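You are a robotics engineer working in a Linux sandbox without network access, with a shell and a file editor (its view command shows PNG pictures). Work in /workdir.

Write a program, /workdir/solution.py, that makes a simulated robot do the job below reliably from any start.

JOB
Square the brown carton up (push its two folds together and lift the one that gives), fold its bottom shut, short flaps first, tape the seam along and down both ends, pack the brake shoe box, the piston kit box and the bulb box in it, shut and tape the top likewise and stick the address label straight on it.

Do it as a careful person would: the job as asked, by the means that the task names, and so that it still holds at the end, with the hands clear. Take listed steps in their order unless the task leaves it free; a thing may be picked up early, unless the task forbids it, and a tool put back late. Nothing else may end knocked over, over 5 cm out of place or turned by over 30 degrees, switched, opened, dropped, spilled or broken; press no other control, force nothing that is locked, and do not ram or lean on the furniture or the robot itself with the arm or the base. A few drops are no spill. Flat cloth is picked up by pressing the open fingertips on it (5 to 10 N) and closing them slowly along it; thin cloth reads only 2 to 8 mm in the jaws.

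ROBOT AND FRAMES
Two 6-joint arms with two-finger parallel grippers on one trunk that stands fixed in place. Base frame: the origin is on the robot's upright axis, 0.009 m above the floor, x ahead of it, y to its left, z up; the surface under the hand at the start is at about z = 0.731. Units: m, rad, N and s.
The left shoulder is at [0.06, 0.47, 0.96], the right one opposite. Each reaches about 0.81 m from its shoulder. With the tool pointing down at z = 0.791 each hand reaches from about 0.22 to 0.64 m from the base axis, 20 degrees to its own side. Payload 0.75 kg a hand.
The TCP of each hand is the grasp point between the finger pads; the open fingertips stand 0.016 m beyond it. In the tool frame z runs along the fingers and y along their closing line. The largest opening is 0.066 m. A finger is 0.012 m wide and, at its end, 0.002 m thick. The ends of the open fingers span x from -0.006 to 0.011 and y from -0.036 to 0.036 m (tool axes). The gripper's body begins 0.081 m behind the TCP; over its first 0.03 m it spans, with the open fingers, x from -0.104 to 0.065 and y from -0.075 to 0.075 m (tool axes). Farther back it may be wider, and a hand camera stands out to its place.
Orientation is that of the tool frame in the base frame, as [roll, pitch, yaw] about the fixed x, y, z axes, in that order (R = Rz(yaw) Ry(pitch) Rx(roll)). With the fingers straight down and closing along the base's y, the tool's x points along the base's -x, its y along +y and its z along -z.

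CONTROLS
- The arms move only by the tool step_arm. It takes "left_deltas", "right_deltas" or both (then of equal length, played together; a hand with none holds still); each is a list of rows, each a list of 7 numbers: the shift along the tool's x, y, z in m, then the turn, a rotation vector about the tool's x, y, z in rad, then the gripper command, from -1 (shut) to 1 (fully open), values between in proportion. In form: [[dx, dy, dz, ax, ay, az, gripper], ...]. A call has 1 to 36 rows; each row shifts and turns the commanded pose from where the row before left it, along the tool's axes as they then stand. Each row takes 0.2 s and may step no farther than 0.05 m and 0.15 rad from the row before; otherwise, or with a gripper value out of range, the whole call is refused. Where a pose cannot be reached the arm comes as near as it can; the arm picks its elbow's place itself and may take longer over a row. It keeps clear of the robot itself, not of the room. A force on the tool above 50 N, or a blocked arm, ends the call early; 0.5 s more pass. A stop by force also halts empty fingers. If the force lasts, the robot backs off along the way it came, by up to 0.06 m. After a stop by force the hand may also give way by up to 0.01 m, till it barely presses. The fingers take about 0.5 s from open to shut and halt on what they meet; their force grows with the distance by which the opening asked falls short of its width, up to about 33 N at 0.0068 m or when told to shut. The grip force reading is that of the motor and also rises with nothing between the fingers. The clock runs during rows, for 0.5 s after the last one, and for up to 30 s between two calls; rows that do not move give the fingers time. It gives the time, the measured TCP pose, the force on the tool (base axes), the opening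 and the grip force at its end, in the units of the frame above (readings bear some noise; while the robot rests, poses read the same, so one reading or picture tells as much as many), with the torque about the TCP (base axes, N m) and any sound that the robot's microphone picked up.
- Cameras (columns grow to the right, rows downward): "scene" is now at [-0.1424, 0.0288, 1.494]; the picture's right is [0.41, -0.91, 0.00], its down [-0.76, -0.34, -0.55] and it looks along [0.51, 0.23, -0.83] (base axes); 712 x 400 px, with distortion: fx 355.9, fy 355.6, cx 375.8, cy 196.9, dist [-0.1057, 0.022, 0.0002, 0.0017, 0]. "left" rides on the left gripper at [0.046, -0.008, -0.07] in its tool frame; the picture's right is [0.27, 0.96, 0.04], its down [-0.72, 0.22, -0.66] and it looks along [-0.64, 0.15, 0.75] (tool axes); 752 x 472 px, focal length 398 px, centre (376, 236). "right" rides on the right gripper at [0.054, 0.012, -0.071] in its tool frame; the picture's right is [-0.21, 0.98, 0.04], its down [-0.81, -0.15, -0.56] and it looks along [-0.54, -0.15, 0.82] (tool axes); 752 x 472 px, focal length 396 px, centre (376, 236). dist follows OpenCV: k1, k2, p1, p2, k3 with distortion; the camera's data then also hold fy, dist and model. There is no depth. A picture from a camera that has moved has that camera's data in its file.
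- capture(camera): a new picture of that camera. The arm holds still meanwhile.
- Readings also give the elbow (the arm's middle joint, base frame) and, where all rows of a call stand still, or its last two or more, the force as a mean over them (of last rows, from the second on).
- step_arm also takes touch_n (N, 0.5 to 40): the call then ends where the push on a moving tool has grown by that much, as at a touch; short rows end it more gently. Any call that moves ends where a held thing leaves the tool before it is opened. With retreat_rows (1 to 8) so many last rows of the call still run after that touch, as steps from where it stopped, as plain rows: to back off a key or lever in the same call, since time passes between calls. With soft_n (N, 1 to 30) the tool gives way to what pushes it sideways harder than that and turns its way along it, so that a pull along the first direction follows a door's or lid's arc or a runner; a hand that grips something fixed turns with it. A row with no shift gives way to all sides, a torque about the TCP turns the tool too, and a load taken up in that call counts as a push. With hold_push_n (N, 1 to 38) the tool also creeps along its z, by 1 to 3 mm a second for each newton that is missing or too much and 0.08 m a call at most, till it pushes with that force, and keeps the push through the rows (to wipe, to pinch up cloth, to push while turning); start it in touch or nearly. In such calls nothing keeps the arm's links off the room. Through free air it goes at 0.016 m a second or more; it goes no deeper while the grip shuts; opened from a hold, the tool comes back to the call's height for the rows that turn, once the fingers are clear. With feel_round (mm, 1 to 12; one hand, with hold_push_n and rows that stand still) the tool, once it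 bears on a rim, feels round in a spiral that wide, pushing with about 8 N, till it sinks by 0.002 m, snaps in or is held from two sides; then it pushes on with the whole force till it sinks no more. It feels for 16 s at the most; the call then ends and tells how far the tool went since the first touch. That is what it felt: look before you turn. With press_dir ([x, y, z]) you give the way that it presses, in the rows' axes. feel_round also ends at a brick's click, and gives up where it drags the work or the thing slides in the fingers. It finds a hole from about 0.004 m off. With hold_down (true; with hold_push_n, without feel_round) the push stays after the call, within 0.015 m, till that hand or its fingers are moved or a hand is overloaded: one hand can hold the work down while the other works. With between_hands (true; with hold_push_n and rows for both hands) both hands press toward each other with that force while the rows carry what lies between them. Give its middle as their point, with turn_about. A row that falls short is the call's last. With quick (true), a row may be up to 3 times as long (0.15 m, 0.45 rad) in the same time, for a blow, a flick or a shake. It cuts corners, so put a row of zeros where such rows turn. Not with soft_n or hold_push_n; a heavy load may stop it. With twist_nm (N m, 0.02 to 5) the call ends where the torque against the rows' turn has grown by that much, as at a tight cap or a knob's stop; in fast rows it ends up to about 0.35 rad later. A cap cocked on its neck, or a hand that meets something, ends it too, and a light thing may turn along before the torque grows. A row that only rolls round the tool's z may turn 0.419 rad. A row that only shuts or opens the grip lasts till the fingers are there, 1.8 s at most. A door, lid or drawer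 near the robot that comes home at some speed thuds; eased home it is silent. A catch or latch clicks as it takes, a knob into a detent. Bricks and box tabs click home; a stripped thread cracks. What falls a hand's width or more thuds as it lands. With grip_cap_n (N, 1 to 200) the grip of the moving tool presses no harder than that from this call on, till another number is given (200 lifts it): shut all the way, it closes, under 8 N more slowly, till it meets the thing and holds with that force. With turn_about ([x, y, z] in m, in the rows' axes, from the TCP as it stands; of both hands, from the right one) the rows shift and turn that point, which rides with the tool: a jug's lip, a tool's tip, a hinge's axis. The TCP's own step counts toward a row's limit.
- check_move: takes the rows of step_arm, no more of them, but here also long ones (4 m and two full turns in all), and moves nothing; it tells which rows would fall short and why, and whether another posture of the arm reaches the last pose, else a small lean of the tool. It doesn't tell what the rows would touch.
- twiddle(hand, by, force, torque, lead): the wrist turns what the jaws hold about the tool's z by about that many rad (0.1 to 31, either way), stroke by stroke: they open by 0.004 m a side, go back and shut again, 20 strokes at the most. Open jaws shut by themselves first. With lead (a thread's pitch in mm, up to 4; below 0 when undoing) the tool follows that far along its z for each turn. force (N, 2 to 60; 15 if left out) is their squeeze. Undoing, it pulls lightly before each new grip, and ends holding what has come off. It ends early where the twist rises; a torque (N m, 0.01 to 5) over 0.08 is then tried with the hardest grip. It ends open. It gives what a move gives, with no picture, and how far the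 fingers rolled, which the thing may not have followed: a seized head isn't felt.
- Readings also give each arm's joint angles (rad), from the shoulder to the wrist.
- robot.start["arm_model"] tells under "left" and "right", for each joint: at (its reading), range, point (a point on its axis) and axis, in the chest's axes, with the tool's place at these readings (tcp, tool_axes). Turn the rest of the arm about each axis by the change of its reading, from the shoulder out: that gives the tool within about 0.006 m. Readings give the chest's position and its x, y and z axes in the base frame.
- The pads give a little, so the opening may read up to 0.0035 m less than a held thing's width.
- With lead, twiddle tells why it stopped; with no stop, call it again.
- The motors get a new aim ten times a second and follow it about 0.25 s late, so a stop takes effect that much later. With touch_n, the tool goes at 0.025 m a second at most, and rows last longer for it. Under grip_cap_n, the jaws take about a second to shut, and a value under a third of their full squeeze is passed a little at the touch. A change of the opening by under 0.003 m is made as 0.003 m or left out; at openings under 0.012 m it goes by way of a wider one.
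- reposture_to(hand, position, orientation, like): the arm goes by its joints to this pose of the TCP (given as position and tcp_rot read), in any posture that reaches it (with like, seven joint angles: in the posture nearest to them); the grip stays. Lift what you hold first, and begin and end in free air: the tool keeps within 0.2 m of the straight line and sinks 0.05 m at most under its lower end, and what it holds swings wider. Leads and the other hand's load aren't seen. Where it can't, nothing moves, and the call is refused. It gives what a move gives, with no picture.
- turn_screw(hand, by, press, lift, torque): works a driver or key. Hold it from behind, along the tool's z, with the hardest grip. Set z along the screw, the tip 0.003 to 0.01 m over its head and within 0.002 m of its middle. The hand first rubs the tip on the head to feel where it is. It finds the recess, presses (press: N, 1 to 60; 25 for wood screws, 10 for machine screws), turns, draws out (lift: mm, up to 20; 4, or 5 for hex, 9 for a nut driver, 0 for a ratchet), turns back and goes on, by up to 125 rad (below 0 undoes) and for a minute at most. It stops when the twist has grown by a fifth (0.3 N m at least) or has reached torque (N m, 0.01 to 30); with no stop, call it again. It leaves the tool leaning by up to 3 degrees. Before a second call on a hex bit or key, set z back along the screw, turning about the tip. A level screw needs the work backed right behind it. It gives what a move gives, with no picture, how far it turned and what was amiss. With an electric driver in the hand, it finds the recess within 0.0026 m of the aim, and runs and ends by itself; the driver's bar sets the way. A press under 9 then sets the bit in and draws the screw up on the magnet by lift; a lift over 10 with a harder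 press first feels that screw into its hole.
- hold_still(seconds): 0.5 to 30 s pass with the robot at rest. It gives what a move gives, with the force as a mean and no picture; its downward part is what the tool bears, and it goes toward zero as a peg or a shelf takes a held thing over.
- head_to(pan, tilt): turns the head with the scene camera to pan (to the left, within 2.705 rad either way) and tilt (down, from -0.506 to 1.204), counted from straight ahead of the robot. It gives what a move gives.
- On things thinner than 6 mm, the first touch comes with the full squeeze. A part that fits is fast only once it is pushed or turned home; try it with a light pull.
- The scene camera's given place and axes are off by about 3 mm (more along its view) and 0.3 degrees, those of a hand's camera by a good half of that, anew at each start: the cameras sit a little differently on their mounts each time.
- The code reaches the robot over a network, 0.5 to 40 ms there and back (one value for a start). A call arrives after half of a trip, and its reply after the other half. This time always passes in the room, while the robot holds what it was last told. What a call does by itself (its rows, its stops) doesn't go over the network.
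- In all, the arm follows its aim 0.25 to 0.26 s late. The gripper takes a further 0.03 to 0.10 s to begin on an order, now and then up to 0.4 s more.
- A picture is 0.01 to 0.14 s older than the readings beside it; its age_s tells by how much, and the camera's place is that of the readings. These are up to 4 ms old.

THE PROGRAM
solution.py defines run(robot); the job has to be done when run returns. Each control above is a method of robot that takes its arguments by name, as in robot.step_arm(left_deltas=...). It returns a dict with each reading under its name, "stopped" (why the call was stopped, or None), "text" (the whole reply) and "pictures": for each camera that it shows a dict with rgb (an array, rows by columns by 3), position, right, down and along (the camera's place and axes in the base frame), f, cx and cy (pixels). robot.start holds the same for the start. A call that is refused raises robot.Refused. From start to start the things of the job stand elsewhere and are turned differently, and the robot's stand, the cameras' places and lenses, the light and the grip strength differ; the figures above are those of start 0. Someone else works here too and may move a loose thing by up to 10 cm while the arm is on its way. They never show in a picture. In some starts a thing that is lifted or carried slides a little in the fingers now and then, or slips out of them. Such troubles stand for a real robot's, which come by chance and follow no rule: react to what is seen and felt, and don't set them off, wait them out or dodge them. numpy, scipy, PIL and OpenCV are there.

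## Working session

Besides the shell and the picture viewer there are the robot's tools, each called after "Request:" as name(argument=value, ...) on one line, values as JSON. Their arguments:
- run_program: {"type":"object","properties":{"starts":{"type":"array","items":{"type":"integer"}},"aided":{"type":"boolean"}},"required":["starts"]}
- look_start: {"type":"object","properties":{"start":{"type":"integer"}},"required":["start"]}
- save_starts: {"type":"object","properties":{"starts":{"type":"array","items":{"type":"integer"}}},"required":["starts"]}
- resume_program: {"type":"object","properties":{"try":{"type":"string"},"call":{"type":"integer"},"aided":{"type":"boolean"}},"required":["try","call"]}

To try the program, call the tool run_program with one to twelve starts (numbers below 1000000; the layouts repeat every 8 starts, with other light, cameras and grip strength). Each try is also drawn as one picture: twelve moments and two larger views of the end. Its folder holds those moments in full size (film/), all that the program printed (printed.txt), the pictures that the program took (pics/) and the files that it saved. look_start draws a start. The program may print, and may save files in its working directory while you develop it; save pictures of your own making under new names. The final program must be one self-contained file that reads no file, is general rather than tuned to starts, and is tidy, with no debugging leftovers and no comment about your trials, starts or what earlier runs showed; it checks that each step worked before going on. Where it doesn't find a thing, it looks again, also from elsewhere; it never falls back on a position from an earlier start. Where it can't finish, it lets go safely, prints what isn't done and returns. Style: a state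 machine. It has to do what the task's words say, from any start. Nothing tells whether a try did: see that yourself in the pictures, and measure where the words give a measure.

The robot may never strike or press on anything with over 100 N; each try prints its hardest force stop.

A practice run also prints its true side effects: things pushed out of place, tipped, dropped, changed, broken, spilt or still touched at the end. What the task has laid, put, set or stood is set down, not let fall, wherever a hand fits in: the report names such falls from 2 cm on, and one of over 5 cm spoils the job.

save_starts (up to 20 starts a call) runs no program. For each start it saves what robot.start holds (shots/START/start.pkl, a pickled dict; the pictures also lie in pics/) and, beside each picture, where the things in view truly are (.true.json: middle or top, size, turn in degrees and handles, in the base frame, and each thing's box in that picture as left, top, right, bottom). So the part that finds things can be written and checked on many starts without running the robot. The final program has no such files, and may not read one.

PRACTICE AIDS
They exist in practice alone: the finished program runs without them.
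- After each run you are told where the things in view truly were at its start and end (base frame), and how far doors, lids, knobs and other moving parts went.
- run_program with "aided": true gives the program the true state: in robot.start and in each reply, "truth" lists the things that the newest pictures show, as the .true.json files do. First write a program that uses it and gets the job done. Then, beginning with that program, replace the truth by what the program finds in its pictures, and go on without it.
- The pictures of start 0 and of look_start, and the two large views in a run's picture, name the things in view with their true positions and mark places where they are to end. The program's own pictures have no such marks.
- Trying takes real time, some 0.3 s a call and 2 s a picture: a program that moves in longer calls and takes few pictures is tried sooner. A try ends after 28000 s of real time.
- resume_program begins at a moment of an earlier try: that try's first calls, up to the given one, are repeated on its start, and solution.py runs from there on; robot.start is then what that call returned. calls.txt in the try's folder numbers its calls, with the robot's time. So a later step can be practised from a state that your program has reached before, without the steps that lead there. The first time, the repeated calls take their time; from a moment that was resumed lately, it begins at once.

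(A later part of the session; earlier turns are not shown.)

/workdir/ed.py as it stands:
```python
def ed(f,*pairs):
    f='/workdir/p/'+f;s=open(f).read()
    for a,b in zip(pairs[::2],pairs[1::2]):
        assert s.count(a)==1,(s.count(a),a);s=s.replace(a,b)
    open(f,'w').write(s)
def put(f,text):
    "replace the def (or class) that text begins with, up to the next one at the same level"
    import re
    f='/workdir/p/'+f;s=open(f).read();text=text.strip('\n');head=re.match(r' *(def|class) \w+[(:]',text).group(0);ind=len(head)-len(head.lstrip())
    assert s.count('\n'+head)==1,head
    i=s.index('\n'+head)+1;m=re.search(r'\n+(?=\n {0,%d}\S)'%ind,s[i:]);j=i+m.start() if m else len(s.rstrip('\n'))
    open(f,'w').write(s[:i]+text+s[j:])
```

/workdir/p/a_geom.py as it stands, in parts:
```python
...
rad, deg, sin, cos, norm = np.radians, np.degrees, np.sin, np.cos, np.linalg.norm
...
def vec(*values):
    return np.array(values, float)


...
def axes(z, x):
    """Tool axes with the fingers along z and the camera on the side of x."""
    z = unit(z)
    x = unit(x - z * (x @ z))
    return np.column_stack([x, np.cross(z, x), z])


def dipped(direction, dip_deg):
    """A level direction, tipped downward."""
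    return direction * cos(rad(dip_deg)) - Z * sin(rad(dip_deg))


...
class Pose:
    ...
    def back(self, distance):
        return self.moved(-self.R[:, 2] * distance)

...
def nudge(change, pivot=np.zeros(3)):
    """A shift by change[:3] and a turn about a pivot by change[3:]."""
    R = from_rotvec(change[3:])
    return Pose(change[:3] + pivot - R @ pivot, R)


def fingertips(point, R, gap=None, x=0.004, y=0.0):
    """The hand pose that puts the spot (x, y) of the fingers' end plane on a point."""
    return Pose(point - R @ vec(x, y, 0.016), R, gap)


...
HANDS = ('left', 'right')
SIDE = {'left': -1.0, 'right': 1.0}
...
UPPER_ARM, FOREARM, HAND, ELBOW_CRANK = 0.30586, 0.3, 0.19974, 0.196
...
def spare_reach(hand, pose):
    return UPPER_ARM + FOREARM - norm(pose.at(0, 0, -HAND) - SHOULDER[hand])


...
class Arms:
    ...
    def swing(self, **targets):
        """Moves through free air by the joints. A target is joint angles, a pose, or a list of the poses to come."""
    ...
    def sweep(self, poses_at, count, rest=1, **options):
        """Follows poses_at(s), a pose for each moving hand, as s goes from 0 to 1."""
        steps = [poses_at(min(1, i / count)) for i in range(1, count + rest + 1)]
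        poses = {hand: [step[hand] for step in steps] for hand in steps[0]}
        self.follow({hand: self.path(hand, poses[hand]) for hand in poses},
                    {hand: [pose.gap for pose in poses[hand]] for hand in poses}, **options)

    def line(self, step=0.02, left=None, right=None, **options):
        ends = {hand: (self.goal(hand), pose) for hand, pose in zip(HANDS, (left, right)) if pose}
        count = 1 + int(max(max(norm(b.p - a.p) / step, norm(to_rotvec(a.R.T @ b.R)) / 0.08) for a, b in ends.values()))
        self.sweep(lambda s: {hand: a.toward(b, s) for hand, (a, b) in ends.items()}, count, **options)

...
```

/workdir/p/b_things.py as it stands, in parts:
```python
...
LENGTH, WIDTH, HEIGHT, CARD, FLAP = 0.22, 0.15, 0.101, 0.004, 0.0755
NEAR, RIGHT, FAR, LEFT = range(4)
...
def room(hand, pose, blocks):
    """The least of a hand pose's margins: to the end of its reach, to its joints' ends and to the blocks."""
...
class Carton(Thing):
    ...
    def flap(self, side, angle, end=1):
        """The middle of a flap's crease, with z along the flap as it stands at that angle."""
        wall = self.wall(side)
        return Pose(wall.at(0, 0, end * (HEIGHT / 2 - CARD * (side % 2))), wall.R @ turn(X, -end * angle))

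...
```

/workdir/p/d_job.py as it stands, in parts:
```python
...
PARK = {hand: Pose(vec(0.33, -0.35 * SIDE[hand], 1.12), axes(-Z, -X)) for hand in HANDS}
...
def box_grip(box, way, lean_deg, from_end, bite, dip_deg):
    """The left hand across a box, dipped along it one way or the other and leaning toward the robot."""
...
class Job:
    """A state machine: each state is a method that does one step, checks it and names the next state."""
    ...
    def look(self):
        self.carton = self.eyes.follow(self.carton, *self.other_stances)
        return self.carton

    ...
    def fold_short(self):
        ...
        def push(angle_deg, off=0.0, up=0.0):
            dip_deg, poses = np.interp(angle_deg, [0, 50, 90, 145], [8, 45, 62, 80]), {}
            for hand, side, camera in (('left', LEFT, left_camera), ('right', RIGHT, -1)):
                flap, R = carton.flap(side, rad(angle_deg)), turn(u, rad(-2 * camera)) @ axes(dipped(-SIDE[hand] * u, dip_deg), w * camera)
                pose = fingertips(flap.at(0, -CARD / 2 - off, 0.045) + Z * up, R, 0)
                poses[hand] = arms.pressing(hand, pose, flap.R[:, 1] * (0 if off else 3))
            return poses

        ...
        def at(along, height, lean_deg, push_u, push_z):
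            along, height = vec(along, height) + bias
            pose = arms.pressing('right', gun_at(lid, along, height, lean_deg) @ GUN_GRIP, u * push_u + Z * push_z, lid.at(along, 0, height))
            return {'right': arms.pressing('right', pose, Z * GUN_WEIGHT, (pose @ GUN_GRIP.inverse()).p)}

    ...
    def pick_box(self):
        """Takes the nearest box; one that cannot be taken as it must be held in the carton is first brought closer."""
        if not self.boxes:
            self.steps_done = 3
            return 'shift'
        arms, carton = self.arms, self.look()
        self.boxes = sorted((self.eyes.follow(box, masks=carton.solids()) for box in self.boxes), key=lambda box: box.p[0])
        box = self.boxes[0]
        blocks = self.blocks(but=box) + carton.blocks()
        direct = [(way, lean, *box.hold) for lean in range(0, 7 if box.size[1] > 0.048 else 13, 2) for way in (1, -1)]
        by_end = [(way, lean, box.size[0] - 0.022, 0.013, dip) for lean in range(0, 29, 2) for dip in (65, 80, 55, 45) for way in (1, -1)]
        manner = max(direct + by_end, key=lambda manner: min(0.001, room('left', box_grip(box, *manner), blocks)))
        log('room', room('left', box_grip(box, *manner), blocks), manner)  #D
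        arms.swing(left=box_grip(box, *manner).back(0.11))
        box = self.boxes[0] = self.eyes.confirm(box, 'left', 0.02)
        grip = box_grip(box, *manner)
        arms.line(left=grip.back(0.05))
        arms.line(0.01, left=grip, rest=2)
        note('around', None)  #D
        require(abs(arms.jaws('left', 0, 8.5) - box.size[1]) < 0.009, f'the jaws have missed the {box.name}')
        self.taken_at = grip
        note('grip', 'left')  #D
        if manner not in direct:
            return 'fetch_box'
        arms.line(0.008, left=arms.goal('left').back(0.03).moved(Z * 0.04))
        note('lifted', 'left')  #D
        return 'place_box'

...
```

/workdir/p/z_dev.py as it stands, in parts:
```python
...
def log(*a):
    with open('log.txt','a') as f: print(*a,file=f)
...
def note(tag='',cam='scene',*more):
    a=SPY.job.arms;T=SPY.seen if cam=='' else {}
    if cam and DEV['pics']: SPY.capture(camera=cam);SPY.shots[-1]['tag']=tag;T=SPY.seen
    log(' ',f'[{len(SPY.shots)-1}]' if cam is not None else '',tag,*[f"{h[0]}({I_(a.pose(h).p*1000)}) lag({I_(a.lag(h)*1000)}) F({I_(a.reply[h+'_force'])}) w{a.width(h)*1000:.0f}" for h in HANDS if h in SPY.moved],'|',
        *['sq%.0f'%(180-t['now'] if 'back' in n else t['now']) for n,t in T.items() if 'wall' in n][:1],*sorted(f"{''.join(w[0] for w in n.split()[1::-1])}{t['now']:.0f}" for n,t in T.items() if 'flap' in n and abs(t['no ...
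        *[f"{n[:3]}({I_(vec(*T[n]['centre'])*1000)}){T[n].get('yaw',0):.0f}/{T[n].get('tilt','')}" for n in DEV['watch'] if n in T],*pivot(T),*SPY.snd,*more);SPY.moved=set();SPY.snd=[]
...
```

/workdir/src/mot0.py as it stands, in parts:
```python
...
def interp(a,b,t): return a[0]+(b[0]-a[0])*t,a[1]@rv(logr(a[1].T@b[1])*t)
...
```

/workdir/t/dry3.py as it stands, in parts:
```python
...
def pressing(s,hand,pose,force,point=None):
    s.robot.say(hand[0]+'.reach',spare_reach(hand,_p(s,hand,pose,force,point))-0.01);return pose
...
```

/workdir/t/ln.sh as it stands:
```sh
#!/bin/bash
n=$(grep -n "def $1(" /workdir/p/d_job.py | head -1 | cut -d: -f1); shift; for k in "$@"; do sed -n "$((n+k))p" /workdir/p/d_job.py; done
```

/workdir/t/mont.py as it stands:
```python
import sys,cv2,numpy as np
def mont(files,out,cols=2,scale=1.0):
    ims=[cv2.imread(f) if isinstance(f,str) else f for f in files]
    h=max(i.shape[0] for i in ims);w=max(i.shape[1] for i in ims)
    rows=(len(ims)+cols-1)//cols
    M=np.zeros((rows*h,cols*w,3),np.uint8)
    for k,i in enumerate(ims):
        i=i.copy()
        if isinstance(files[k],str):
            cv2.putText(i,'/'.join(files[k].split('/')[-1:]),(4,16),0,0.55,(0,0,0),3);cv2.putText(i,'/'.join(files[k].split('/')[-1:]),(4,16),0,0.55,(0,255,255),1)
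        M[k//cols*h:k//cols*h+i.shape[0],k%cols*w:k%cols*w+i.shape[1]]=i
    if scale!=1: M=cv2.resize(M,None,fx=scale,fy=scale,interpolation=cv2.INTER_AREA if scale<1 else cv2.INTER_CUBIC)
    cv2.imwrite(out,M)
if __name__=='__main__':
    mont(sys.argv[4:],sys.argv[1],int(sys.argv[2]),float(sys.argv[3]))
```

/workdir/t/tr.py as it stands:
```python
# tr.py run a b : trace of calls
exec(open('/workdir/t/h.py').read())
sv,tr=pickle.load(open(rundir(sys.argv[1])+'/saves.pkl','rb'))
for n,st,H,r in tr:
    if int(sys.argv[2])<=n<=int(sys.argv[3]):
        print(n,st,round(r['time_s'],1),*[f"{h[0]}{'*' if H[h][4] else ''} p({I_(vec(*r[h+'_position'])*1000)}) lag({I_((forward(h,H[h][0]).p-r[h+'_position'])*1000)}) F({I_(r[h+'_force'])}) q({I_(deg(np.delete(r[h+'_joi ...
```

```bash
cd /workdir && cat > /tmp/e.py <<'E'
from ed import *
ed('d_job.py',"rad(-2 * camera)","rad(-6 * camera)","pose = fingertips(flap.at(0, -CARD / 2 - off, 0.045) + Z * up, R, 0)","pose = fingertips(flap.at(0, -CARD / 2 - off, 0.045) - w * camera * 0.004 + Z * up, R, 0)",
"""        manner = max(direct + by_end, key=lambda manner: min(0.001, room('left', box_grip(box, *manner), blocks)))
""","""        grips = {manner: box_grip(box, *manner) for manner in direct + by_end}
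        manner = max(grips, key=lambda key: min(0.001, room('left', grips[key], blocks), spare_reach('left', grips[key].back(0.1)) - 0.006))
""","""        arms.swing(left=box_grip(box, *manner).back(0.11))
""","""        arms.swing(left=[grips[manner].back(0.1) @ nudge(vec(0, 0, 0, 0, rad(11), 0), -Z * HAND), grips[manner]])
""")
E
PYTHONPATH=. python3 /tmp/e.py; grep -n "def __matmul__" -A2 p/a_geom.py; G=room,fetch OPENBLAS_NUM_THREADS=1 python3 t/dry3.py 4567 -s pick_box,fetch_box,fold_short -t 5 | sed 's/np.float64//; s/\(\.[0-9]\{3\}\)[0-9]*/\1/g'
```

```text
81:    def __matmul__(self, local):
82-        return replace(local, p=self.at(*local.p), R=self.R @ local.R)
83-
room 0.019 (1, 0, 0.036, 0.02, 65)
room 0.042 (1, 0, 0.036, 0.02, 65)
room 0.001 (1, 22, (0.084), 0.013, 65)
fetch [-0.09  0.03  0.    0.  ] 0.009
room 0.016 (1, 0, 0.045, 0.013, 72)
room 0.010 (1, 0, 0.036, 0.02, 65)
room 0.029 (1, 0, 0.045, 0.013, 72)
room 0.002 (-1, 12, (0.059), 0.013, 80)
fetch [-0.03  0.    0.    0.  ] 0.009
room 0.010 (1, 0, 0.036, 0.02, 65)
room 0.011 (1, 0, 0.045, 0.013, 72)
room 0.059 (1, 0, 0.036, 0.02, 65)
room 0.002 (-1, 14, (0.056), 0.013, 80)
fetch [-0.06  0.06  0.    0.  ] 0.009
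room 0.020 (1, 0, 0.036, 0.02, 65)
room 0.003 (1, 0, 0.045, 0.013, 72)
room 0.009 (1, 0, 0.036, 0.02, 65)
room 0.002 (1, 4, (0.049), 0.013, 80)
fetch [-0.03  0.    0.    0.  ] 0.009
room 0.022 (1, 0, 0.036, 0.02, 65)
L4 t=906 views 16 (380,-100,-72) (380,-80,-86) (300,-60,-90) (415,-85,-66)
  fold_short: l.q4 4@18
  pick_box^: l.reach -1@14, l.q2 4@18
L5 t=935 views 18 (390,-85,-72) (380,-80,-86) (350,-40,-90) (415,-85,-66)
  fold_short: l.q4 4@18
  pick_box^: l.f-feeder 2@18
L6 t=912 views 16 (410,-85,-72) (380,-107,-86) (317,-40,-80) (415,-85,-66)
  square: l.reach 4@41
  fold_short: l.q4 5@18
  pick_box^: l.reach 0@18, l.q2 3@18
L7 t=904 views 16 (410,-100,-69) (380,-80,-86) (300,-80,-90) (415,-85,-66)
  fold_short: l.q4 4@18
  pick_box^: l.f-feeder 3@18
```

```bash
cd /workdir && ./mk2 -t 2 -w 'address label' && cat > LS <<'E'
#!/bin/bash
# one-line summaries: troubles and last state
for d in runs/$1*; do echo "$(basename $d): $(grep '^==' $d/log.txt | tail -1)"; grep -n 'TROUBLE\|STOP\|  note \|Error\|crack\|thud' $d/log.txt | sed 's/ l(.*|/ |/' | cut -c1-200; done
E
chmod +x LS
```

```text
(no output)
```

Request:
run_program(starts=[20,21,23,24,25,26], aided=true)

```text
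start 20: the program ran to its end; ended at 280 s after 170 calls; force stops 0; side effects: none; picture: runs/093_start20/film.png
truly, at the start (base frame, m): brown carton middle [0.413, -0.099, 0.747], turned -83.0 degrees; brake shoe box middle [0.404, 0.141, 0.767], turned -93.0 degrees; brown carton inside top [0.369, -0.105, 0.824], turned -83.0 degrees; piston kit box middle [0.57, 0.072, 0.769], turned 48.0 degrees; bulb box middle [0.506, 0.171, 0.765], turned 95.0 degrees; address label middle [0.685, 0.166, 0.82], turned -104.0 degrees; brown carton left bottom flap middle [0.324, -0.075, 0.754], turned to 0.0 degrees (shut 90.0, open 0.0); brown carton front bottom flap middle [0.325, -0.11, 0.747], turned to 0.0 degrees (shut 90.0, open 0.0); brown carton left wall middle [0.408, -0.064, 0.754], turned to 2.0 degrees (shut 90.0, open 0.0); brown carton back bottom flap middle [0.344, -0.259, 0.756], turned to 0.0 degrees (shut 90.0, open 0.0); brown carton back wall middle [0.432, -0.248, 0.756], turned to 178.0 degrees (shut 90.0, open 0.0); brown carton left top flap middle [0.493, -0.054, 0.754], turned to 0.0 degrees (shut 90.0, open 0.0); brown carton front top flap middle [0.501, -0.088, 0.747], turned to 0.0 degrees (shut 90.0, open 0.0); brown carton back top flap middle [0.52, -0.237, 0.756], turned to 0.0 degrees (shut 90.0, open 0.0)
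truly, at the end (base frame, m): brown carton middle [0.402, -0.133, 0.872], turned -13.0 degrees; brake shoe box middle [0.404, 0.141, 0.767], turned -93.0 degrees; brown carton inside top [0.419, -0.058, 0.916], turned -13.0 degrees; piston kit box middle [0.57, 0.072, 0.769], turned 48.0 degrees; bulb box middle [0.506, 0.171, 0.765], turned 95.0 degrees; address label middle [0.685, 0.166, 0.82], turned -104.0 degrees; brown carton front bottom flap middle [0.402, -0.134, 0.961], turned to -1.1 degrees (shut 90.0, open 0.0); brown carton left bottom flap middle [0.347, -0.052, 0.956], turned to 6.6 degrees (shut 90.0, open 0.0); red tape gun middle [0.387, -0.441, 0.774], turned -45.0 degrees; brown carton right bottom flap middle [0.56, -0.1, 0.957], turned to 1.4 degrees (shut 90.0, open 0.0); brown carton left wall middle [0.344, -0.049, 0.872], turned to 61.5 degrees (shut 90.0, open 0.0); brown carton front top flap middle [0.402, -0.133, 0.783], turned to -0.6 degrees (shut 90.0, open 0.0); brown carton back bottom flap middle [0.502, -0.016, 0.961], turned to -0.8 degrees (shut 90.0, open 0.0); brown carton right wall middle [0.561, -0.1, 0.872], turned to 61.5 degrees (shut 90.0, open 0.0); brown carton left top flap middle [0.344, -0.049, 0.787], turned to 0.0 degrees (shut 90.0, open 0.0); brown carton back wall middle [0.502, -0.017, 0.872], turned to 118.5 degrees (shut 90.0, open 0.0)
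truly, parts that move: brown carton left bottom flap turns from 90 (shut) to 0 (open) degrees: 0 at the start, 0 to 7 on the way, 6.6 at the end; brown carton front bottom flap turns from 90 (shut) to 0 (open) degrees: 0 at the start, -2.2 to 0 on the way, -1.1 at the end; brown carton left wall turns from 90 (shut) to 0 (open) degrees: 2 at the start, 2 to 135 on the way, 61.5 at the end; brown carton back bottom flap turns from 90 (shut) to 0 (open) degrees: 0 at the start, -0.8 to 0 on the way, -0.8 at the end; brown carton back wall turns from 90 (shut) to 0 (open) degrees: 178 at the start, 45 to 178 on the way, 118.5 at the end; brown carton left top flap turns from 90 (shut) to 0 (open) degrees: 0 at the start, 0 to 0 on the way, 0 at the end; brown carton front top flap turns from 90 (shut) to 0 (open) degrees: 0 at the start, -2.2 to 0.7 on the way, -0.6 at the end; brown carton back top flap turns from 90 (shut) to 0 (open) degrees: 0 at the start, -0.7 to 0.3 on the way, -0.7 at the end
fold_far: the carton is not to be seen as it should stand
check_place: the carton is not to be seen as it should stand
check_place: the carton is not to be seen as it should stand

start 21: the program ran to its end; ended at 723 s after 393 calls; force stops 0; side effects: pa bulb is still touched; pa carton front top is still touched; picture: runs/093_start21/film.png
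truly, at the start (base frame, m): brown carton middle [0.446, -0.056, 0.748], turned -101.0 degrees; brake shoe box middle [0.664, 0.099, 0.766], turned 97.0 degrees; brown carton inside top [0.402, -0.047, 0.825], turned -101.0 degrees; piston kit box middle [0.432, 0.139, 0.768], turned 97.0 degrees; bulb box middle [0.569, 0.195, 0.764], turned -89.0 degrees; address label middle [0.741, 0.217, 0.822], turned -128.0 degrees; brown carton front bottom flap middle [0.359, -0.038, 0.748], turned to 0.0 degrees (shut 90.0, open 0.0); brown carton back bottom flap middle [0.329, -0.185, 0.757], turned to 0.0 degrees (shut 90.0, open 0.0); brown carton left bottom flap middle [0.369, -0.005, 0.755], turned to 0.0 degrees (shut 90.0, open 0.0); brown carton left wall middle [0.453, -0.022, 0.755], turned to 2.0 degrees (shut 90.0, open 0.0); brown carton back wall middle [0.416, -0.203, 0.757], turned to 178.0 degrees (shut 90.0, open 0.0); brown carton left top flap middle [0.536, -0.038, 0.755], turned to 0.0 degrees (shut 90.0, open 0.0); brown carton front top flap middle [0.533, -0.074, 0.748], turned to 0.0 degrees (shut 90.0, open 0.0); brown carton back top flap middle [0.503, -0.22, 0.757], turned to 0.0 degrees (shut 90.0, open 0.0)
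truly, at the end (base frame, m): brown carton middle [0.463, 0.001, 0.799], turned -93.0 degrees; brake shoe box middle [0.664, 0.099, 0.766], turned 97.0 degrees; piston kit box middle [0.417, -0.059, 0.775], turned 178.0 degrees; bulb box middle [0.428, 0.06, 0.789], turned -1.0 degrees; address label middle [0.741, 0.217, 0.822], turned -128.0 degrees; brown carton left wall middle [0.392, 0.12, 0.799], turned to 92.0 degrees (shut 90.0, open 0.0); brown carton left top flap middle [0.392, 0.121, 0.884], turned to -1.3 degrees (shut 90.0, open 0.0); brown carton front top flap middle [0.462, 0.001, 0.888], turned to 1.5 degrees (shut 90.0, open 0.0); brown carton back wall middle [0.31, 0.015, 0.799], turned to 88.0 degrees (shut 90.0, open 0.0); brown carton back top flap middle [0.31, 0.015, 0.888], turned to 0.5 degrees (shut 90.0, open 0.0); brown carton right wall middle [0.38, -0.103, 0.799], turned to 92.0 degrees (shut 90.0, open 0.0); brown carton right top flap middle [0.38, -0.103, 0.884], turned to 0.1 degrees (shut 90.0, open 0.0); label feeder middle [0.762, 0.202, 0.784], turned -128.0 degrees; red tape gun middle [0.485, -0.431, 0.776], turned 27.0 degrees; carton leaflet middle [0.795, -0.138, 0.879], turned -98.0 degrees
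truly, parts that move: brown carton front bottom flap turns from 90 (shut) to 0 (open) degrees: 0 at the start, 0 to 90.3 on the way, 90.1 at the end; brown carton back bottom flap turns from 90 (shut) to 0 (open) degrees: 0 at the start, 0 to 90.3 on the way, 90.2 at the end; brown carton left bottom flap turns from 90 (shut) to 0 (open) degrees: 0 at the start, 0 to 140.4 on the way, 89.9 at the end; brown carton left wall turns from 90 (shut) to 0 (open) degrees: 2 at the start, 2 to 135 on the way, 92 at the end; brown carton back wall turns from 90 (shut) to 0 (open) degrees: 178 at the start, 45 to 178 on the way, 88 at the end; brown carton left top flap turns from 90 (shut) to 0 (open) degrees: 0 at the start, -1.4 to 0.8 on the way, -1.3 at the end; brown carton front top flap turns from 90 (shut) to 0 (open) degrees: 0 at the start, -0.2 to 4.2 on the way, 1.5 at the end; brown carton back top flap turns from 90 (shut) to 0 (open) degrees: 0 at the start, -1.9 to 0.9 on the way, 0.5 at the end
place_box: the bulb box has caught on something
place_box: the bulb box has caught on something
place_box: the bulb box has caught on something

start 23: the program ran to its end; ended at 274 s after 166 calls; force stops 0; side effects: none; picture: runs/093_start23/film.png
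truly, at the start (base frame, m): brown carton middle [0.45, -0.101, 0.735], turned -104.0 degrees; brake shoe box middle [0.383, 0.111, 0.753], turned -89.0 degrees; brown carton inside top [0.406, -0.091, 0.812], turned -104.0 degrees; piston kit box middle [0.535, 0.115, 0.755], turned 61.0 degrees; bulb box middle [0.459, 0.134, 0.751], turned 67.0 degrees; address label middle [0.654, 0.095, 0.808], turned -104.0 degrees; brown carton back bottom flap middle [0.327, -0.225, 0.744], turned to 0.0 degrees (shut 90.0, open 0.0); brown carton left bottom flap middle [0.376, -0.047, 0.742], turned to 0.0 degrees (shut 90.0, open 0.0); brown carton front bottom flap middle [0.363, -0.08, 0.735], turned to 0.0 degrees (shut 90.0, open 0.0); brown carton back wall middle [0.413, -0.247, 0.744], turned to 178.0 degrees (shut 90.0, open 0.0); brown carton left wall middle [0.458, -0.067, 0.742], turned to 2.0 degrees (shut 90.0, open 0.0); brown carton back top flap middle [0.499, -0.269, 0.744], turned to 0.0 degrees (shut 90.0, open 0.0); brown carton front top flap middle [0.536, -0.123, 0.735], turned to 0.0 degrees (shut 90.0, open 0.0); brown carton left top flap middle [0.54, -0.088, 0.742], turned to 0.0 degrees (shut 90.0, open 0.0); label feeder middle [0.679, 0.088, 0.771], turned -104.0 degrees
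truly, at the end (base frame, m): brown carton middle [0.28, -0.163, 0.86], turned -18.0 degrees; brake shoe box middle [0.383, 0.111, 0.753], turned -89.0 degrees; brown carton inside top [0.304, -0.09, 0.904], turned -18.0 degrees; piston kit box middle [0.535, 0.115, 0.755], turned 61.0 degrees; bulb box middle [0.459, 0.134, 0.751], turned 67.0 degrees; address label middle [0.654, 0.095, 0.808], turned -104.0 degrees; brown carton front bottom flap middle [0.28, -0.163, 0.948], turned to -0.4 degrees (shut 90.0, open 0.0); brown carton right bottom flap middle [0.437, -0.14, 0.945], turned to 1.5 degrees (shut 90.0, open 0.0); brown carton left bottom flap middle [0.226, -0.071, 0.945], turned to 1.2 degrees (shut 90.0, open 0.0); brown carton back bottom flap middle [0.382, -0.049, 0.948], turned to 1.1 degrees (shut 90.0, open 0.0); brown carton right wall middle [0.438, -0.14, 0.86], turned to 65.3 degrees (shut 90.0, open 0.0); brown carton left wall middle [0.225, -0.071, 0.86], turned to 65.3 degrees (shut 90.0, open 0.0); brown carton front top flap middle [0.28, -0.163, 0.771], turned to -0.9 degrees (shut 90.0, open 0.0); brown carton back wall middle [0.382, -0.048, 0.86], turned to 114.7 degrees (shut 90.0, open 0.0); red tape gun middle [0.413, -0.524, 0.762], turned -116.0 degrees; brown carton right top flap middle [0.437, -0.14, 0.775], turned to 0.0 degrees (shut 90.0, open 0.0)
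truly, parts that move: brown carton back bottom flap turns from 90 (shut) to 0 (open) degrees: 0 at the start, -0.5 to 1.1 on the way, 1.1 at the end; brown carton left bottom flap turns from 90 (shut) to 0 (open) degrees: 0 at the start, 0 to 2.9 on the way, 1.2 at the end; brown carton front bottom flap turns from 90 (shut) to 0 (open) degrees: 0 at the start, -0.4 to 0 on the way, -0.4 at the end; brown carton back wall turns from 90 (shut) to 0 (open) degrees: 178 at the start, 45 to 178 on the way, 114.7 at the end; brown carton left wall turns from 90 (shut) to 0 (open) degrees: 2 at the start, 2 to 135 on the way, 65.3 at the end; brown carton back top flap turns from 90 (shut) to 0 (open) degrees: 0 at the start, 0 to 0.8 on the way, 0.2 at the end; brown carton front top flap turns from 90 (shut) to 0 (open) degrees: 0 at the start, -1 to 0.6 on the way, -0.9 at the end; brown carton left top flap turns from 90 (shut) to 0 (open) degrees: 0 at the start, 0 to 0 on the way, -0 at the end
fold_far: the carton is not to be seen as it should stand
check_place: the carton is not to be seen as it should stand
check_place: the carton is not to be seen as it should stand

start 24: the program ran to its end; ended at 1286 s after 685 calls; force stops 0; side effects: brake shoe box was let fall 2 cm into its place; picture: runs/093_start24/film.png
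truly, at the start (base frame, m): brown carton middle [0.451, -0.077, 0.733], turned -102.0 degrees; brake shoe box middle [0.369, 0.165, 0.751], turned -101.0 degrees; brown carton inside top [0.407, -0.068, 0.81], turned -102.0 degrees; piston kit box middle [0.481, 0.194, 0.752], turned -119.0 degrees; bulb box middle [0.538, 0.12, 0.749], turned -104.0 degrees; address label middle [0.648, 0.126, 0.806], turned -102.0 degrees; brown carton front bottom flap middle [0.364, -0.059, 0.733], turned to 0.0 degrees (shut 90.0, open 0.0); brown carton left bottom flap middle [0.375, -0.025, 0.74], turned to 0.0 degrees (shut 90.0, open 0.0); brown carton back bottom flap middle [0.333, -0.205, 0.742], turned to 0.0 degrees (shut 90.0, open 0.0); brown carton left wall middle [0.459, -0.043, 0.74], turned to 2.0 degrees (shut 90.0, open 0.0); brown carton back wall middle [0.42, -0.224, 0.742], turned to 178.0 degrees (shut 90.0, open 0.0); brown carton left top flap middle [0.542, -0.061, 0.74], turned to 0.0 degrees (shut 90.0, open 0.0); brown carton front top flap middle [0.538, -0.096, 0.733], turned to 0.0 degrees (shut 90.0, open 0.0); brown carton back top flap middle [0.506, -0.243, 0.742], turned to 0.0 degrees (shut 90.0, open 0.0); carton leaflet middle [0.722, -0.213, 0.864], turned -102.0 degrees
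truly, at the end (base frame, m): brown carton middle [0.485, -0.053, 0.783], turned -61.0 degrees; address label middle [0.648, 0.126, 0.806], turned -102.0 degrees; brown carton right top flap middle [0.453, -0.156, 0.83], turned to 89.9 degrees (shut 90.0, open 0.0); brown carton back top flap middle [0.385, -0.11, 0.834], turned to 90.2 degrees (shut 90.0, open 0.0); red tape gun middle [0.395, -0.468, 0.76], turned -74.0 degrees; brown carton right wall middle [0.472, -0.189, 0.783], turned to 89.0 degrees (shut 90.0, open 0.0); brown carton back wall middle [0.352, -0.129, 0.783], turned to 91.0 degrees (shut 90.0, open 0.0); brown carton front top flap middle [0.452, -0.071, 0.834], turned to 90.3 degrees (shut 90.0, open 0.0); brown carton left top flap middle [0.383, -0.026, 0.83], turned to 89.9 degrees (shut 90.0, open 0.0)
truly, parts that move: brown carton front bottom flap turns from 90 (shut) to 0 (open) degrees: 0 at the start, 0 to 90.3 on the way, 90 at the end; brown carton left bottom flap turns from 90 (shut) to 0 (open) degrees: 0 at the start, 0 to 141.9 on the way, 89.7 at the end; brown carton back bottom flap turns from 90 (shut) to 0 (open) degrees: 0 at the start, 0 to 90.3 on the way, 90 at the end; brown carton left wall turns from 90 (shut) to 0 (open) degrees: 2 at the start, 2 to 135 on the way, 89 at the end; brown carton back wall turns from 90 (shut) to 0 (open) degrees: 178 at the start, 45 to 178 on the way, 91 at the end; brown carton left top flap turns from 90 (shut) to 0 (open) degrees: 0 at the start, 0 to 118.9 on the way, 89.9 at the end; brown carton front top flap turns from 90 (shut) to 0 (open) degrees: 0 at the start, -2.2 to 90.3 on the way, 90.3 at the end; brown carton back top flap turns from 90 (shut) to 0 (open)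 degrees: 0 at the start, -2 to 90.3 on the way, 90.2 at the end
check_tape: the tape does not run along the whole seam and down both ends
check_tape: the tape does not run along the whole seam and down both ends
check_tape: the tape does not run along the whole seam and down both ends

start 25: the program ran to its end; ended at 836 s after 434 calls; force stops 0; side effects: none; picture: runs/093_start25/film.png
truly, at the start (base frame, m): brake shoe box middle [0.297, 0.317, 0.769], turned -70.0 degrees; brown carton inside top [0.302, 0.033, 0.827], turned -64.0 degrees; piston kit box middle [0.38, 0.297, 0.77], turned -79.0 degrees; bulb box middle [0.448, 0.305, 0.767], turned -91.0 degrees; address label middle [0.546, 0.308, 0.824], turned -106.0 degrees; brown carton front bottom flap middle [0.262, 0.014, 0.75], turned to 0.0 degrees (shut 90.0, open 0.0); brown carton left bottom flap middle [0.25, 0.047, 0.757], turned to 0.0 degrees (shut 90.0, open 0.0); brown carton left wall middle [0.326, 0.084, 0.757], turned to 2.0 degrees (shut 90.0, open 0.0); brown carton back bottom flap middle [0.328, -0.121, 0.759], turned to 0.0 degrees (shut 90.0, open 0.0); brown carton back wall middle [0.408, -0.082, 0.759], turned to 178.0 degrees (shut 90.0, open 0.0); brown carton left top flap middle [0.403, 0.122, 0.757], turned to 0.0 degrees (shut 90.0, open 0.0); brown carton front top flap middle [0.422, 0.092, 0.75], turned to 0.0 degrees (shut 90.0, open 0.0); label feeder middle [0.571, 0.301, 0.786], turned -106.0 degrees; brown carton back top flap middle [0.488, -0.042, 0.759], turned to 0.0 degrees (shut 90.0, open 0.0); carton leaflet middle [0.689, -0.02, 0.881], turned -89.0 degrees
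truly, at the end (base frame, m): brown carton middle [0.306, -0.121, 0.875], turned -71.0 degrees; brake shoe box middle [0.297, 0.317, 0.769], turned -70.0 degrees; brown carton inside top [0.378, -0.096, 0.919], turned -71.0 degrees; piston kit box middle [0.38, 0.297, 0.77], turned -79.0 degrees; bulb box middle [0.448, 0.305, 0.767], turned -91.0 degrees; address label middle [0.546, 0.308, 0.824], turned -106.0 degrees; brown carton right bottom flap middle [0.403, -0.165, 0.923], turned to 87.3 degrees (shut 90.0, open 0.0); brown carton front bottom flap middle [0.335, -0.111, 0.949], turned to 52.9 degrees (shut 90.0, open 0.0); brown carton right wall middle [0.416, -0.201, 0.875], turned to 89.8 degrees (shut 90.0, open 0.0); brown carton back bottom flap middle [0.422, -0.081, 0.949], turned to 53.0 degrees (shut 90.0, open 0.0); brown carton right top flap middle [0.415, -0.201, 0.79], turned to 0.2 degrees (shut 90.0, open 0.0); brown carton left bottom flap middle [0.354, -0.026, 0.923], turned to 87.3 degrees (shut 90.0, open 0.0); red tape gun middle [0.489, -0.335, 0.777], turned 41.0 degrees; brown carton back wall middle [0.451, -0.07, 0.875], turned to 90.2 degrees (shut 90.0, open 0.0); brown carton front top flap middle [0.306, -0.121, 0.786], turned to 0.8 degrees (shut 90.0, open 0.0); label feeder middle [0.571, 0.301, 0.786], turned -106.0 degrees
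truly, parts that move: brown carton front bottom flap turns from 90 (shut) to 0 (open) degrees: 0 at the start, 0 to 90.3 on the way, 52.9 at the end; brown carton left bottom flap turns from 90 (shut) to 0 (open) degrees: 0 at the start, 0 to 139.6 on the way, 87.3 at the end; brown carton left wall turns from 90 (shut) to 0 (open) degrees: 2 at the start, 2 to 135 on the way, 89.8 at the end; brown carton back bottom flap turns from 90 (shut) to 0 (open) degrees: 0 at the start, 0 to 90.3 on the way, 53 at the end; brown carton back wall turns from 90 (shut) to 0 (open) degrees: 178 at the start, 45 to 178 on the way, 90.2 at the end; brown carton left top flap turns from 90 (shut) to 0 (open) degrees: 0 at the start, 0 to 0 on the way, -0 at the end; brown carton front top flap turns from 90 (shut) to 0 (open) degrees: 0 at the start, -2 to 5.5 on the way, 0.8 at the end; brown carton back top flap turns from 90 (shut) to 0 (open) degrees: 0 at the start, -1.5 to 4.4 on the way, 0.9 at the end
check_tape: the tape does not run along the whole seam and down both ends
tape: the right hand cannot reach that far
check_tape: the tape does not run along the whole seam and down both ends

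start 26: the program ran to its end; ended at 164 s after 114 calls; force stops 0; side effects: none; picture: runs/093_start26/film.png
truly, at the start (base frame, m): brown carton middle [0.442, -0.044, 0.735], turned -92.0 degrees; brake shoe box middle [0.481, 0.22, 0.755], turned -77.0 degrees; brown carton inside top [0.398, -0.042, 0.812], turned -92.0 degrees; piston kit box middle [0.571, 0.183, 0.756], turned -102.0 degrees; bulb box middle [0.65, 0.227, 0.753], turned -93.0 degrees; address label middle [0.742, 0.218, 0.809], turned -97.0 degrees; brown carton left bottom flap middle [0.359, -0.005, 0.742], turned to 0.0 degrees (shut 90.0, open 0.0); brown carton front bottom flap middle [0.353, -0.04, 0.735], turned to 0.0 degrees (shut 90.0, open 0.0); brown carton back bottom flap middle [0.347, -0.19, 0.744], turned to 0.0 degrees (shut 90.0, open 0.0); brown carton left wall middle [0.444, -0.009, 0.742], turned to 2.0 degrees (shut 90.0, open 0.0); brown carton back wall middle [0.436, -0.194, 0.744], turned to 178.0 degrees (shut 90.0, open 0.0); brown carton left top flap middle [0.528, -0.013, 0.742], turned to 0.0 degrees (shut 90.0, open 0.0); brown carton front top flap middle [0.531, -0.048, 0.735], turned to 0.0 degrees (shut 90.0, open 0.0); brown carton back top flap middle [0.524, -0.198, 0.744], turned to 0.0 degrees (shut 90.0, open 0.0)
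truly, at the end (base frame, m): brake shoe box middle [0.481, 0.22, 0.755], turned -77.0 degrees; brown carton inside top [0.404, -0.016, 0.812], turned -91.0 degrees; piston kit box middle [0.571, 0.183, 0.756], turned -102.0 degrees; bulb box middle [0.65, 0.227, 0.753], turned -93.0 degrees; address label middle [0.742, 0.218, 0.809], turned -97.0 degrees; brown carton right bottom flap middle [0.361, -0.201, 0.738], turned to -0.0 degrees (shut 90.0, open 0.0); brown carton back bottom flap middle [0.358, -0.166, 0.744], turned to 0.0 degrees (shut 90.0, open 0.0); brown carton back wall middle [0.447, -0.166, 0.744], turned to 178.0 degrees (shut 90.0, open 0.0); red tape gun middle [0.534, -0.427, 0.762], turned -30.0 degrees
truly, parts that move: brown carton left bottom flap turns from 90 (shut) to 0 (open) degrees: 0 at the start, 0 to 0 on the way, 0 at the end; brown carton front bottom flap turns from 90 (shut) to 0 (open) degrees: 0 at the start, 0 to 0 on the way, 0 at the end; brown carton back bottom flap turns from 90 (shut) to 0 (open) degrees: 0 at the start, 0 to 0 on the way, 0 at the end; brown carton left wall turns from 90 (shut) to 0 (open) degrees: 2 at the start, 2 to 2 on the way, 2 at the end; brown carton back wall turns from 90 (shut) to 0 (open) degrees: 178 at the start, 178 to 178 on the way, 178 at the end; brown carton left top flap turns from 90 (shut) to 0 (open) degrees: 0 at the start, 0 to 0 on the way, 0 at the end; brown carton front top flap turns from 90 (shut) to 0 (open) degrees: 0 at the start, 0 to 0 on the way, 0 at the end; brown carton back top flap turns from 90 (shut) to 0 (open) degrees: 0 at the start, 0 to 0 on the way, 0 at the end
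check_square: the carton is not to be seen as it should stand
check_square: the carton is not to be seen as it should stand
check_square: the carton is not to be seen as it should stand
```

```bash
cd /workdir; ./LS 093
```

```text
093_start20: == 11 recover call 170 t=280
40:  [48] TROUBLE the carton is not to be seen as it should stand | sq62 bl7 add(685,166,820)-104/0
46:  [52] TROUBLE the carton is not to be seen as it should stand | sq62 bl7 add(685,166,820)-104/0
52:  [56] TROUBLE the carton is not to be seen as it should stand | sq62 bl7 add(685,166,820)-104/0
093_start21: == 26 recover call 393 t=723
113:  [100] TROUBLE the bulb box has caught on something | sq92 add(741,217,822)-128/0
129:  [111] TROUBLE the bulb box has caught on something | sq92 add(741,217,822)-128/0
145:  [122] TROUBLE the bulb box has caught on something | sq92 add(741,217,822)-128/0
093_start23: == 11 recover call 166 t=274
40:  [46] TROUBLE the carton is not to be seen as it should stand | sq65 add(654,95,808)-104/0
46:  [50] TROUBLE the carton is not to be seen as it should stand | sq65 add(654,95,808)-104/0
52:  [54] TROUBLE the carton is not to be seen as it should stand | sq65 add(654,95,808)-104/0
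093_start24: == 51 recover call 685 t=1286
177:  [144] TROUBLE the tape does not run along the whole seam and down both ends | sq89 tb90 tf90 tl90 tr90 add(648,126,806)-102/0
209:  [165] TROUBLE the tape does not run along the whole seam and down both ends | sq89 tb90 tf90 tl90 tr90 add(648,126,806)-102/0
241:  [186] TROUBLE the tape does not run along the whole seam and down both ends | sq89 tb90 tf90 tl90 tr90 add(648,126,806)-102/0
093_start25: == 32 recover call 434 t=836
68:  [69] TROUBLE the tape does not run along the whole seam and down both ends | sq90 bb53 bf48 bl87 br87 add(546,308,824)-106/0
97:  [88] TROUBLE the right hand cannot reach that far | sq92 bb90 bf90 bl90 br90 add(546,308,824)-106/0 droop4
136:  [114] TROUBLE the tape does not run along the whole seam and down both ends | sq90 bb53 bf53 bl87 br87 add(546,308,824)-106/0
093_start26: == 7 recover call 114 t=164
22:  [35] TROUBLE the carton is not to be seen as it should stand | sq2 add(742,218,809)-97/0
28:  [39] TROUBLE the carton is not to be seen as it should stand | sq2 add(742,218,809)-97/0
34:  [43] TROUBLE the carton is not to be seen as it should stand | sq2 add(742,218,809)-97/0
```

```bash
cd /workdir && cp -r p old/p093; for n in 20 23 21 24 25; do echo $n; sed -n '/== 4 /,/== 6 /p' runs/093_start$n/log.txt | grep -v '^==' | sed 's/ add(.*//' | sed -n '2,5p' | cut -c1-170; done; python3 t/v.py -r 093_start20 -i=39,40,41,42 -n 4 -c 260,90,260,220 -s 1.5
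```

```text
20
  [39] true l(333,27,889) lag(-1,-3,4) F(-6,14,-4) w66 r(424,-216,886) lag(-4,9,3) F(5,-10,-4) w66 | sq92
  [40] look carto(380,-94,872,-69) by(1,0,1) 89,-1,1,1,-1,1 0.87 l(330,350,1121) lag(0,0,-1) F(1,-2,-3) w66 r(329,-349,1122) lag(1,-1,-2) F(2,0,-3) w66 | sq90
  [41] 35 l(334,-3,964) lag(2,-1,0) F(-5,9,1) w0 r(421,-184,962) lag(0,1,2) F(1,-2,-5) w0 | sq51 bf-2 bl7
  [42] 65 l(343,-20,950) lag(0,0,-2) F(-7,10,-1) w0 r(415,-166,948) lag(0,-2,1) F(2,1,-4) w0 | sq62 bl6
23
  [37] true l(356,25,876) lag(-2,-3,3) F(-4,9,-4) w66 r(455,-215,873) lag(-5,11,3) F(9,-7,-3) w66 | sq93
  [38] look carto(407,-92,858,-66) by(1,2,1) 87,0,3,3,-2,1 0.92 l(329,350,1121) lag(1,0,-1) F(3,-2,-3) w66 r(328,-350,1120) lag(2,0,0) F(7,3,6) w66 | sq87
  [39] 35 l(357,-3,951) lag(0,-1,-1) F(-4,8,1) w0 r(451,-178,948) lag(2,0,2) F(12,3,-2) w0 | sq64
  [40] 65 l(365,-20,937) lag(0,0,-3) F(-6,10,-1) w0 r(445,-163,933) lag(1,0,2) F(6,2,-2) w0 | sq65
21
  [39] true l(343,43,888) lag(-1,-3,4) F(-6,11,-4) w66 r(434,-200,887) lag(-6,8,2) F(5,-8,-3) w66 | sq93
  [40] look carto(388,-78,872,-69) by(0,1,1) 88,-1,2,2,-1,0 0.90 l(329,349,1121) lag(1,1,-1) F(0,0,-5) w66 r(329,-351,1120) lag(1,1,0) F(8,4,6) w66 | sq89
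  [41] 35 l(345,15,968) lag(0,-2,-4) F(-5,12,3) w0 r(435,-175,964) lag(-6,7,0) F(2,-6,-3) w0 | sq88 bl32 br33
  [42] 65 l(352,-4,954) lag(-1,0,-6) F(-7,11,2) w0 r(430,-156,952) lag(-7,5,-3) F(4,-5,1) w0 | sq87 bl64 br65
24
  [38] true l(365,53,872) lag(0,-3,5) F(-4,10,-6) w66 r(454,-192,872) lag(-7,10,2) F(12,-5,-5) w66 | sq91
  [39] look carto(411,-70,857,-71) by(1,-1,0) 91,4,2,2,-2,0 0.95 l(330,350,1120) lag(0,0,0) F(1,-2,-4) w66 r(331,-350,1120) lag(-1,0,0) F(11,4,5) w66 | sq92
  [40] 35 l(372,24,952) lag(-2,-1,-3) F(-7,10,3) w0 r(454,-167,949) lag(-7,7,-1) F(1,-7,-2) w0 | sq91 bl36 br32 tb2
  [41] 65 l(379,7,937) lag(-2,0,-4) F(-7,10,1) w0 r(448,-150,937) lag(-7,5,-4) F(1,-5,-1) w0 | sq90 bl68 br65 tb2
25
  [41] true l(333,10,893) lag(1,-2,2) F(-6,10,-4) w66 r(425,-233,890) lag(-5,8,2) F(11,-7,-4) w66 | sq90
  [42] look carto(380,-113,875,-68) by(1,-2,2) 90,4,2,3,1,1 0.82 l(331,349,1119) lag(-1,1,1) F(1,0,-5) w66 r(330,-349,1120) lag(0,-1,0) F(5,0,-2) w66 | sq90
  [43] 35 l(337,-20,970) lag(-1,-2,-3) F(-7,11,3) w0 r(426,-208,967) lag(-4,6,0) F(11,-4,0) w0 | sq90 bl35 br33
  [44] 65 l(344,-39,957) lag(-1,0,-7) F(-7,12,2) w0 r(418,-190,955) lag(-3,4,-3) F(4,-3,0) w0 | sq90 bl65 br65
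```

View /workdir/t/a.png

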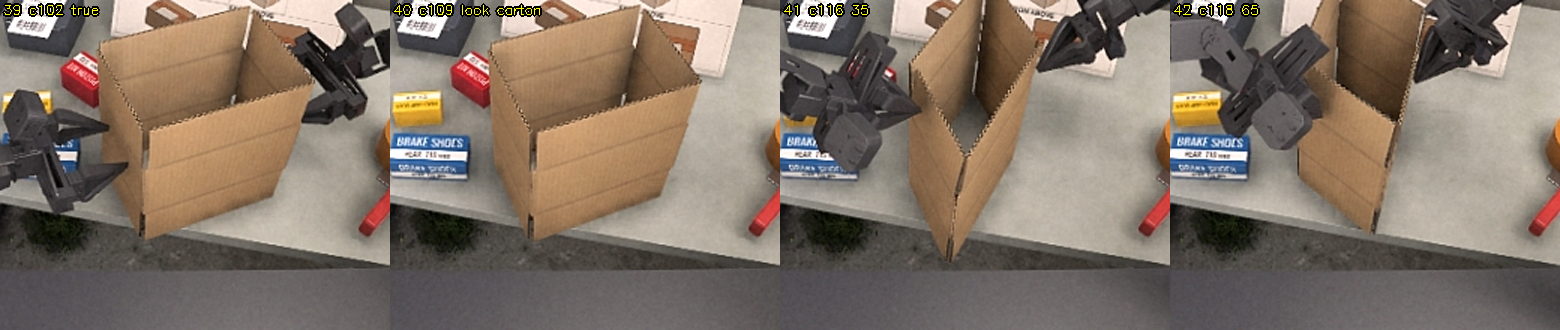

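```bash
cd /workdir && cat > p/y_dev_exp.py <<'E'

def exp(self):
    arms=self.arms
    for aside,tilt in ((0,22),(0.01,22),(0.022,22),(0.022,40),(0.04,22)):
        carton=self.look();u, w = carton.R[:, 0], carton.R[:, 1]
        def push(angle_deg, off=0.0, up=0.0):
            dip_deg, poses = np.interp(angle_deg, [0, 35], [tilt, 47]), {}
            for hand, side, camera in (('left', LEFT, 1), ('right', RIGHT, -1)):
                flap, R = carton.flap(side, rad(angle_deg)), axes(dipped(-SIDE[hand] * u, dip_deg), w * camera)
                pose = fingertips(flap.at(0, -CARD / 2 - off, 0.048) - w * camera * aside + Z * up, R, 0.04,y=-0.02*np.sign(R[2,1]))
                poses[hand] = arms.pressing(hand, pose, flap.R[:, 1] * (0 if off else 3))
            return poses
        arms.swing(**{hand: [push(0, 0.05, 0.02)[hand], push(35)[hand]] for hand in HANDS})
        arms.line(**push(0, 0.01));arms.line(0.004, **push(0))
        arms.sweep(lambda s: push(15*s), 6);note((aside,tilt,15))
        arms.sweep(lambda s: push(15+20*s), 6);note((aside,tilt,35))
        arms.sweep(lambda s: push(35-35*s), 11);arms.line(0.004,**push(0, 0.01));arms.line(**push(0, 0.05,0.02));arms.swing(**PARK)
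    return 'done'
Job.exp=exp
E
./mk2 -r 093_start23 -i 5 -state exp -w 'brown carton'
```

```text
resume 093_start23 call 104 fold_short
```

```bash
cd /workdir && sed -n '8,21p' runs/093_start26/log.txt | sed 's/ add(.*0\/0//; s/ add([^ ]*//' | cut -c1-200; sed -n 2p runs/093_start26/log.txt; python3 t/tr.py 093_start26 52 64 | cut -c1-220
```

```text
== 1 square call 48 t=71
  [24] look carto(443,-121,740,-92) by(0,0,0) 2,2,0,0,-1,1 1.00 | sq2
{'left': (0, 0.053), 'right': (0.018, 0.02)} 0.06
  [25] look carto(443,-121,740,-92) by(0,0,0) 2,2,0,1,-2,2 0.99 l(454,77,833) lag(-2,0,-2) F(-4,4,2) w53 r(454,-320,828) lag(-1,0,0) F(2,1,4) w20 | sq2 confirm
  [26] up l(435,50,760) lag(2,-1,2) F(10,-10,-4) w53 r(446,-284,788) lag(2,0,3) F(0,0,-6) w20 | sq2
  [27] 80 l(447,14,766) lag(0,0,-1) F(1,-4,3) w53 r(454,-249,896) lag(-2,-1,-1) F(-9,-5,0) w20 | sq2
  [28] 102 l(449,19,764) lag(1,0,-3) F(1,-2,2) w53 r(457,-196,895) lag(-1,-1,-1) F(-11,-7,-1) w20 | sq2 -0.003948551643869611
  [29] off l(448,32,759) lag(2,-1,2) F(8,-6,-6) w53 | sq2
  [30] gone l(458,230,960) lag(0,1,1) F(0,0,-6) w53 | sq2
  [31] 136 r(465,-121,855) lag(-1,-1,-2) F(-13,-12,0) w20 | sq2
== 2 check_square call 72 t=119
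  [32] look carto(464,-107,812,-89) by(21,8,3) 87,-14,-2,0,-1,1 0.29 l(329,349,1123) lag(1,1,-3) F(4,-1,-2) w53 r(330,-350,1120) lag(0,0,0) F(1,0,-6) w20 | sq2
  [33] look carto(457,-110,812,-89) by(13,6,3) 85,-3,-2,0,-1,1 0.29 | sq2
  [34] look carto(463,-109,812,-89) by(19,6,4) 87,-14,-2,0,-1,1 0.30 | sq2
shares 100,99,99,98,100,97,73,98,99,95,98,96,96,76,98,99,97,100
52 square 81.1 l* p(447,84,752) lag(-1,0,-3) F(-7,5,4) q(40,49,76,19,47,-63) r* p(449,-320,759) lag(1,1,0) F(-5,-2,4) q(12,32,109,33,39,-103) 
53 square 82.0 r* p(450,-316,758) lag(1,0,-1) F(2,1,4) q(11,33,110,37,38,-107) 
54 square 82.9 r* p(450,-312,756) lag(0,0,0) F(3,1,3) q(11,33,110,40,38,-109) 
55 square 83.8 r* p(449,-308,756) lag(2,1,1) F(-6,-1,3) q(11,34,110,42,39,-110) 
56 square 86.6 l* p(428,51,761) lag(0,0,1) F(-1,2,-4) q(43,49,75,22,47,-63) r* p(446,-284,761) lag(0,0,2) F(0,-1,-5) q(14,34,109,45,39,-111) 
57 square 88.7 l* p(430,56,758) lag(2,-1,3) F(10,-10,-4) q(43,48,75,22,47,-63) r* p(443,-281,789) lag(2,-1,3) F(0,0,-6) q(14,30,109,41,43,-105) 
59 square 95.5 l* p(441,18,765) lag(0,0,-2) F(1,-4,3) q(39,51,79,63,40,-101) r* p(449,-247,896) lag(-1,-1,-1) F(-9,-5,0) q(23,20,96,17,59,-73) 
61 square 98.7 l* p(443,22,764) lag(0,-1,-2) F(1,-2,2) q(36,54,83,85,46,-123) r* p(452,-194,894) lag(-1,-1,-1) F(-11,-7,-1) q(34,29,81,2,70,-55) 
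63 square 100.2 l* p(442,34,760) lag(2,0,2) F(8,-6,-6) q(34,53,85,85,46,-125) 
```

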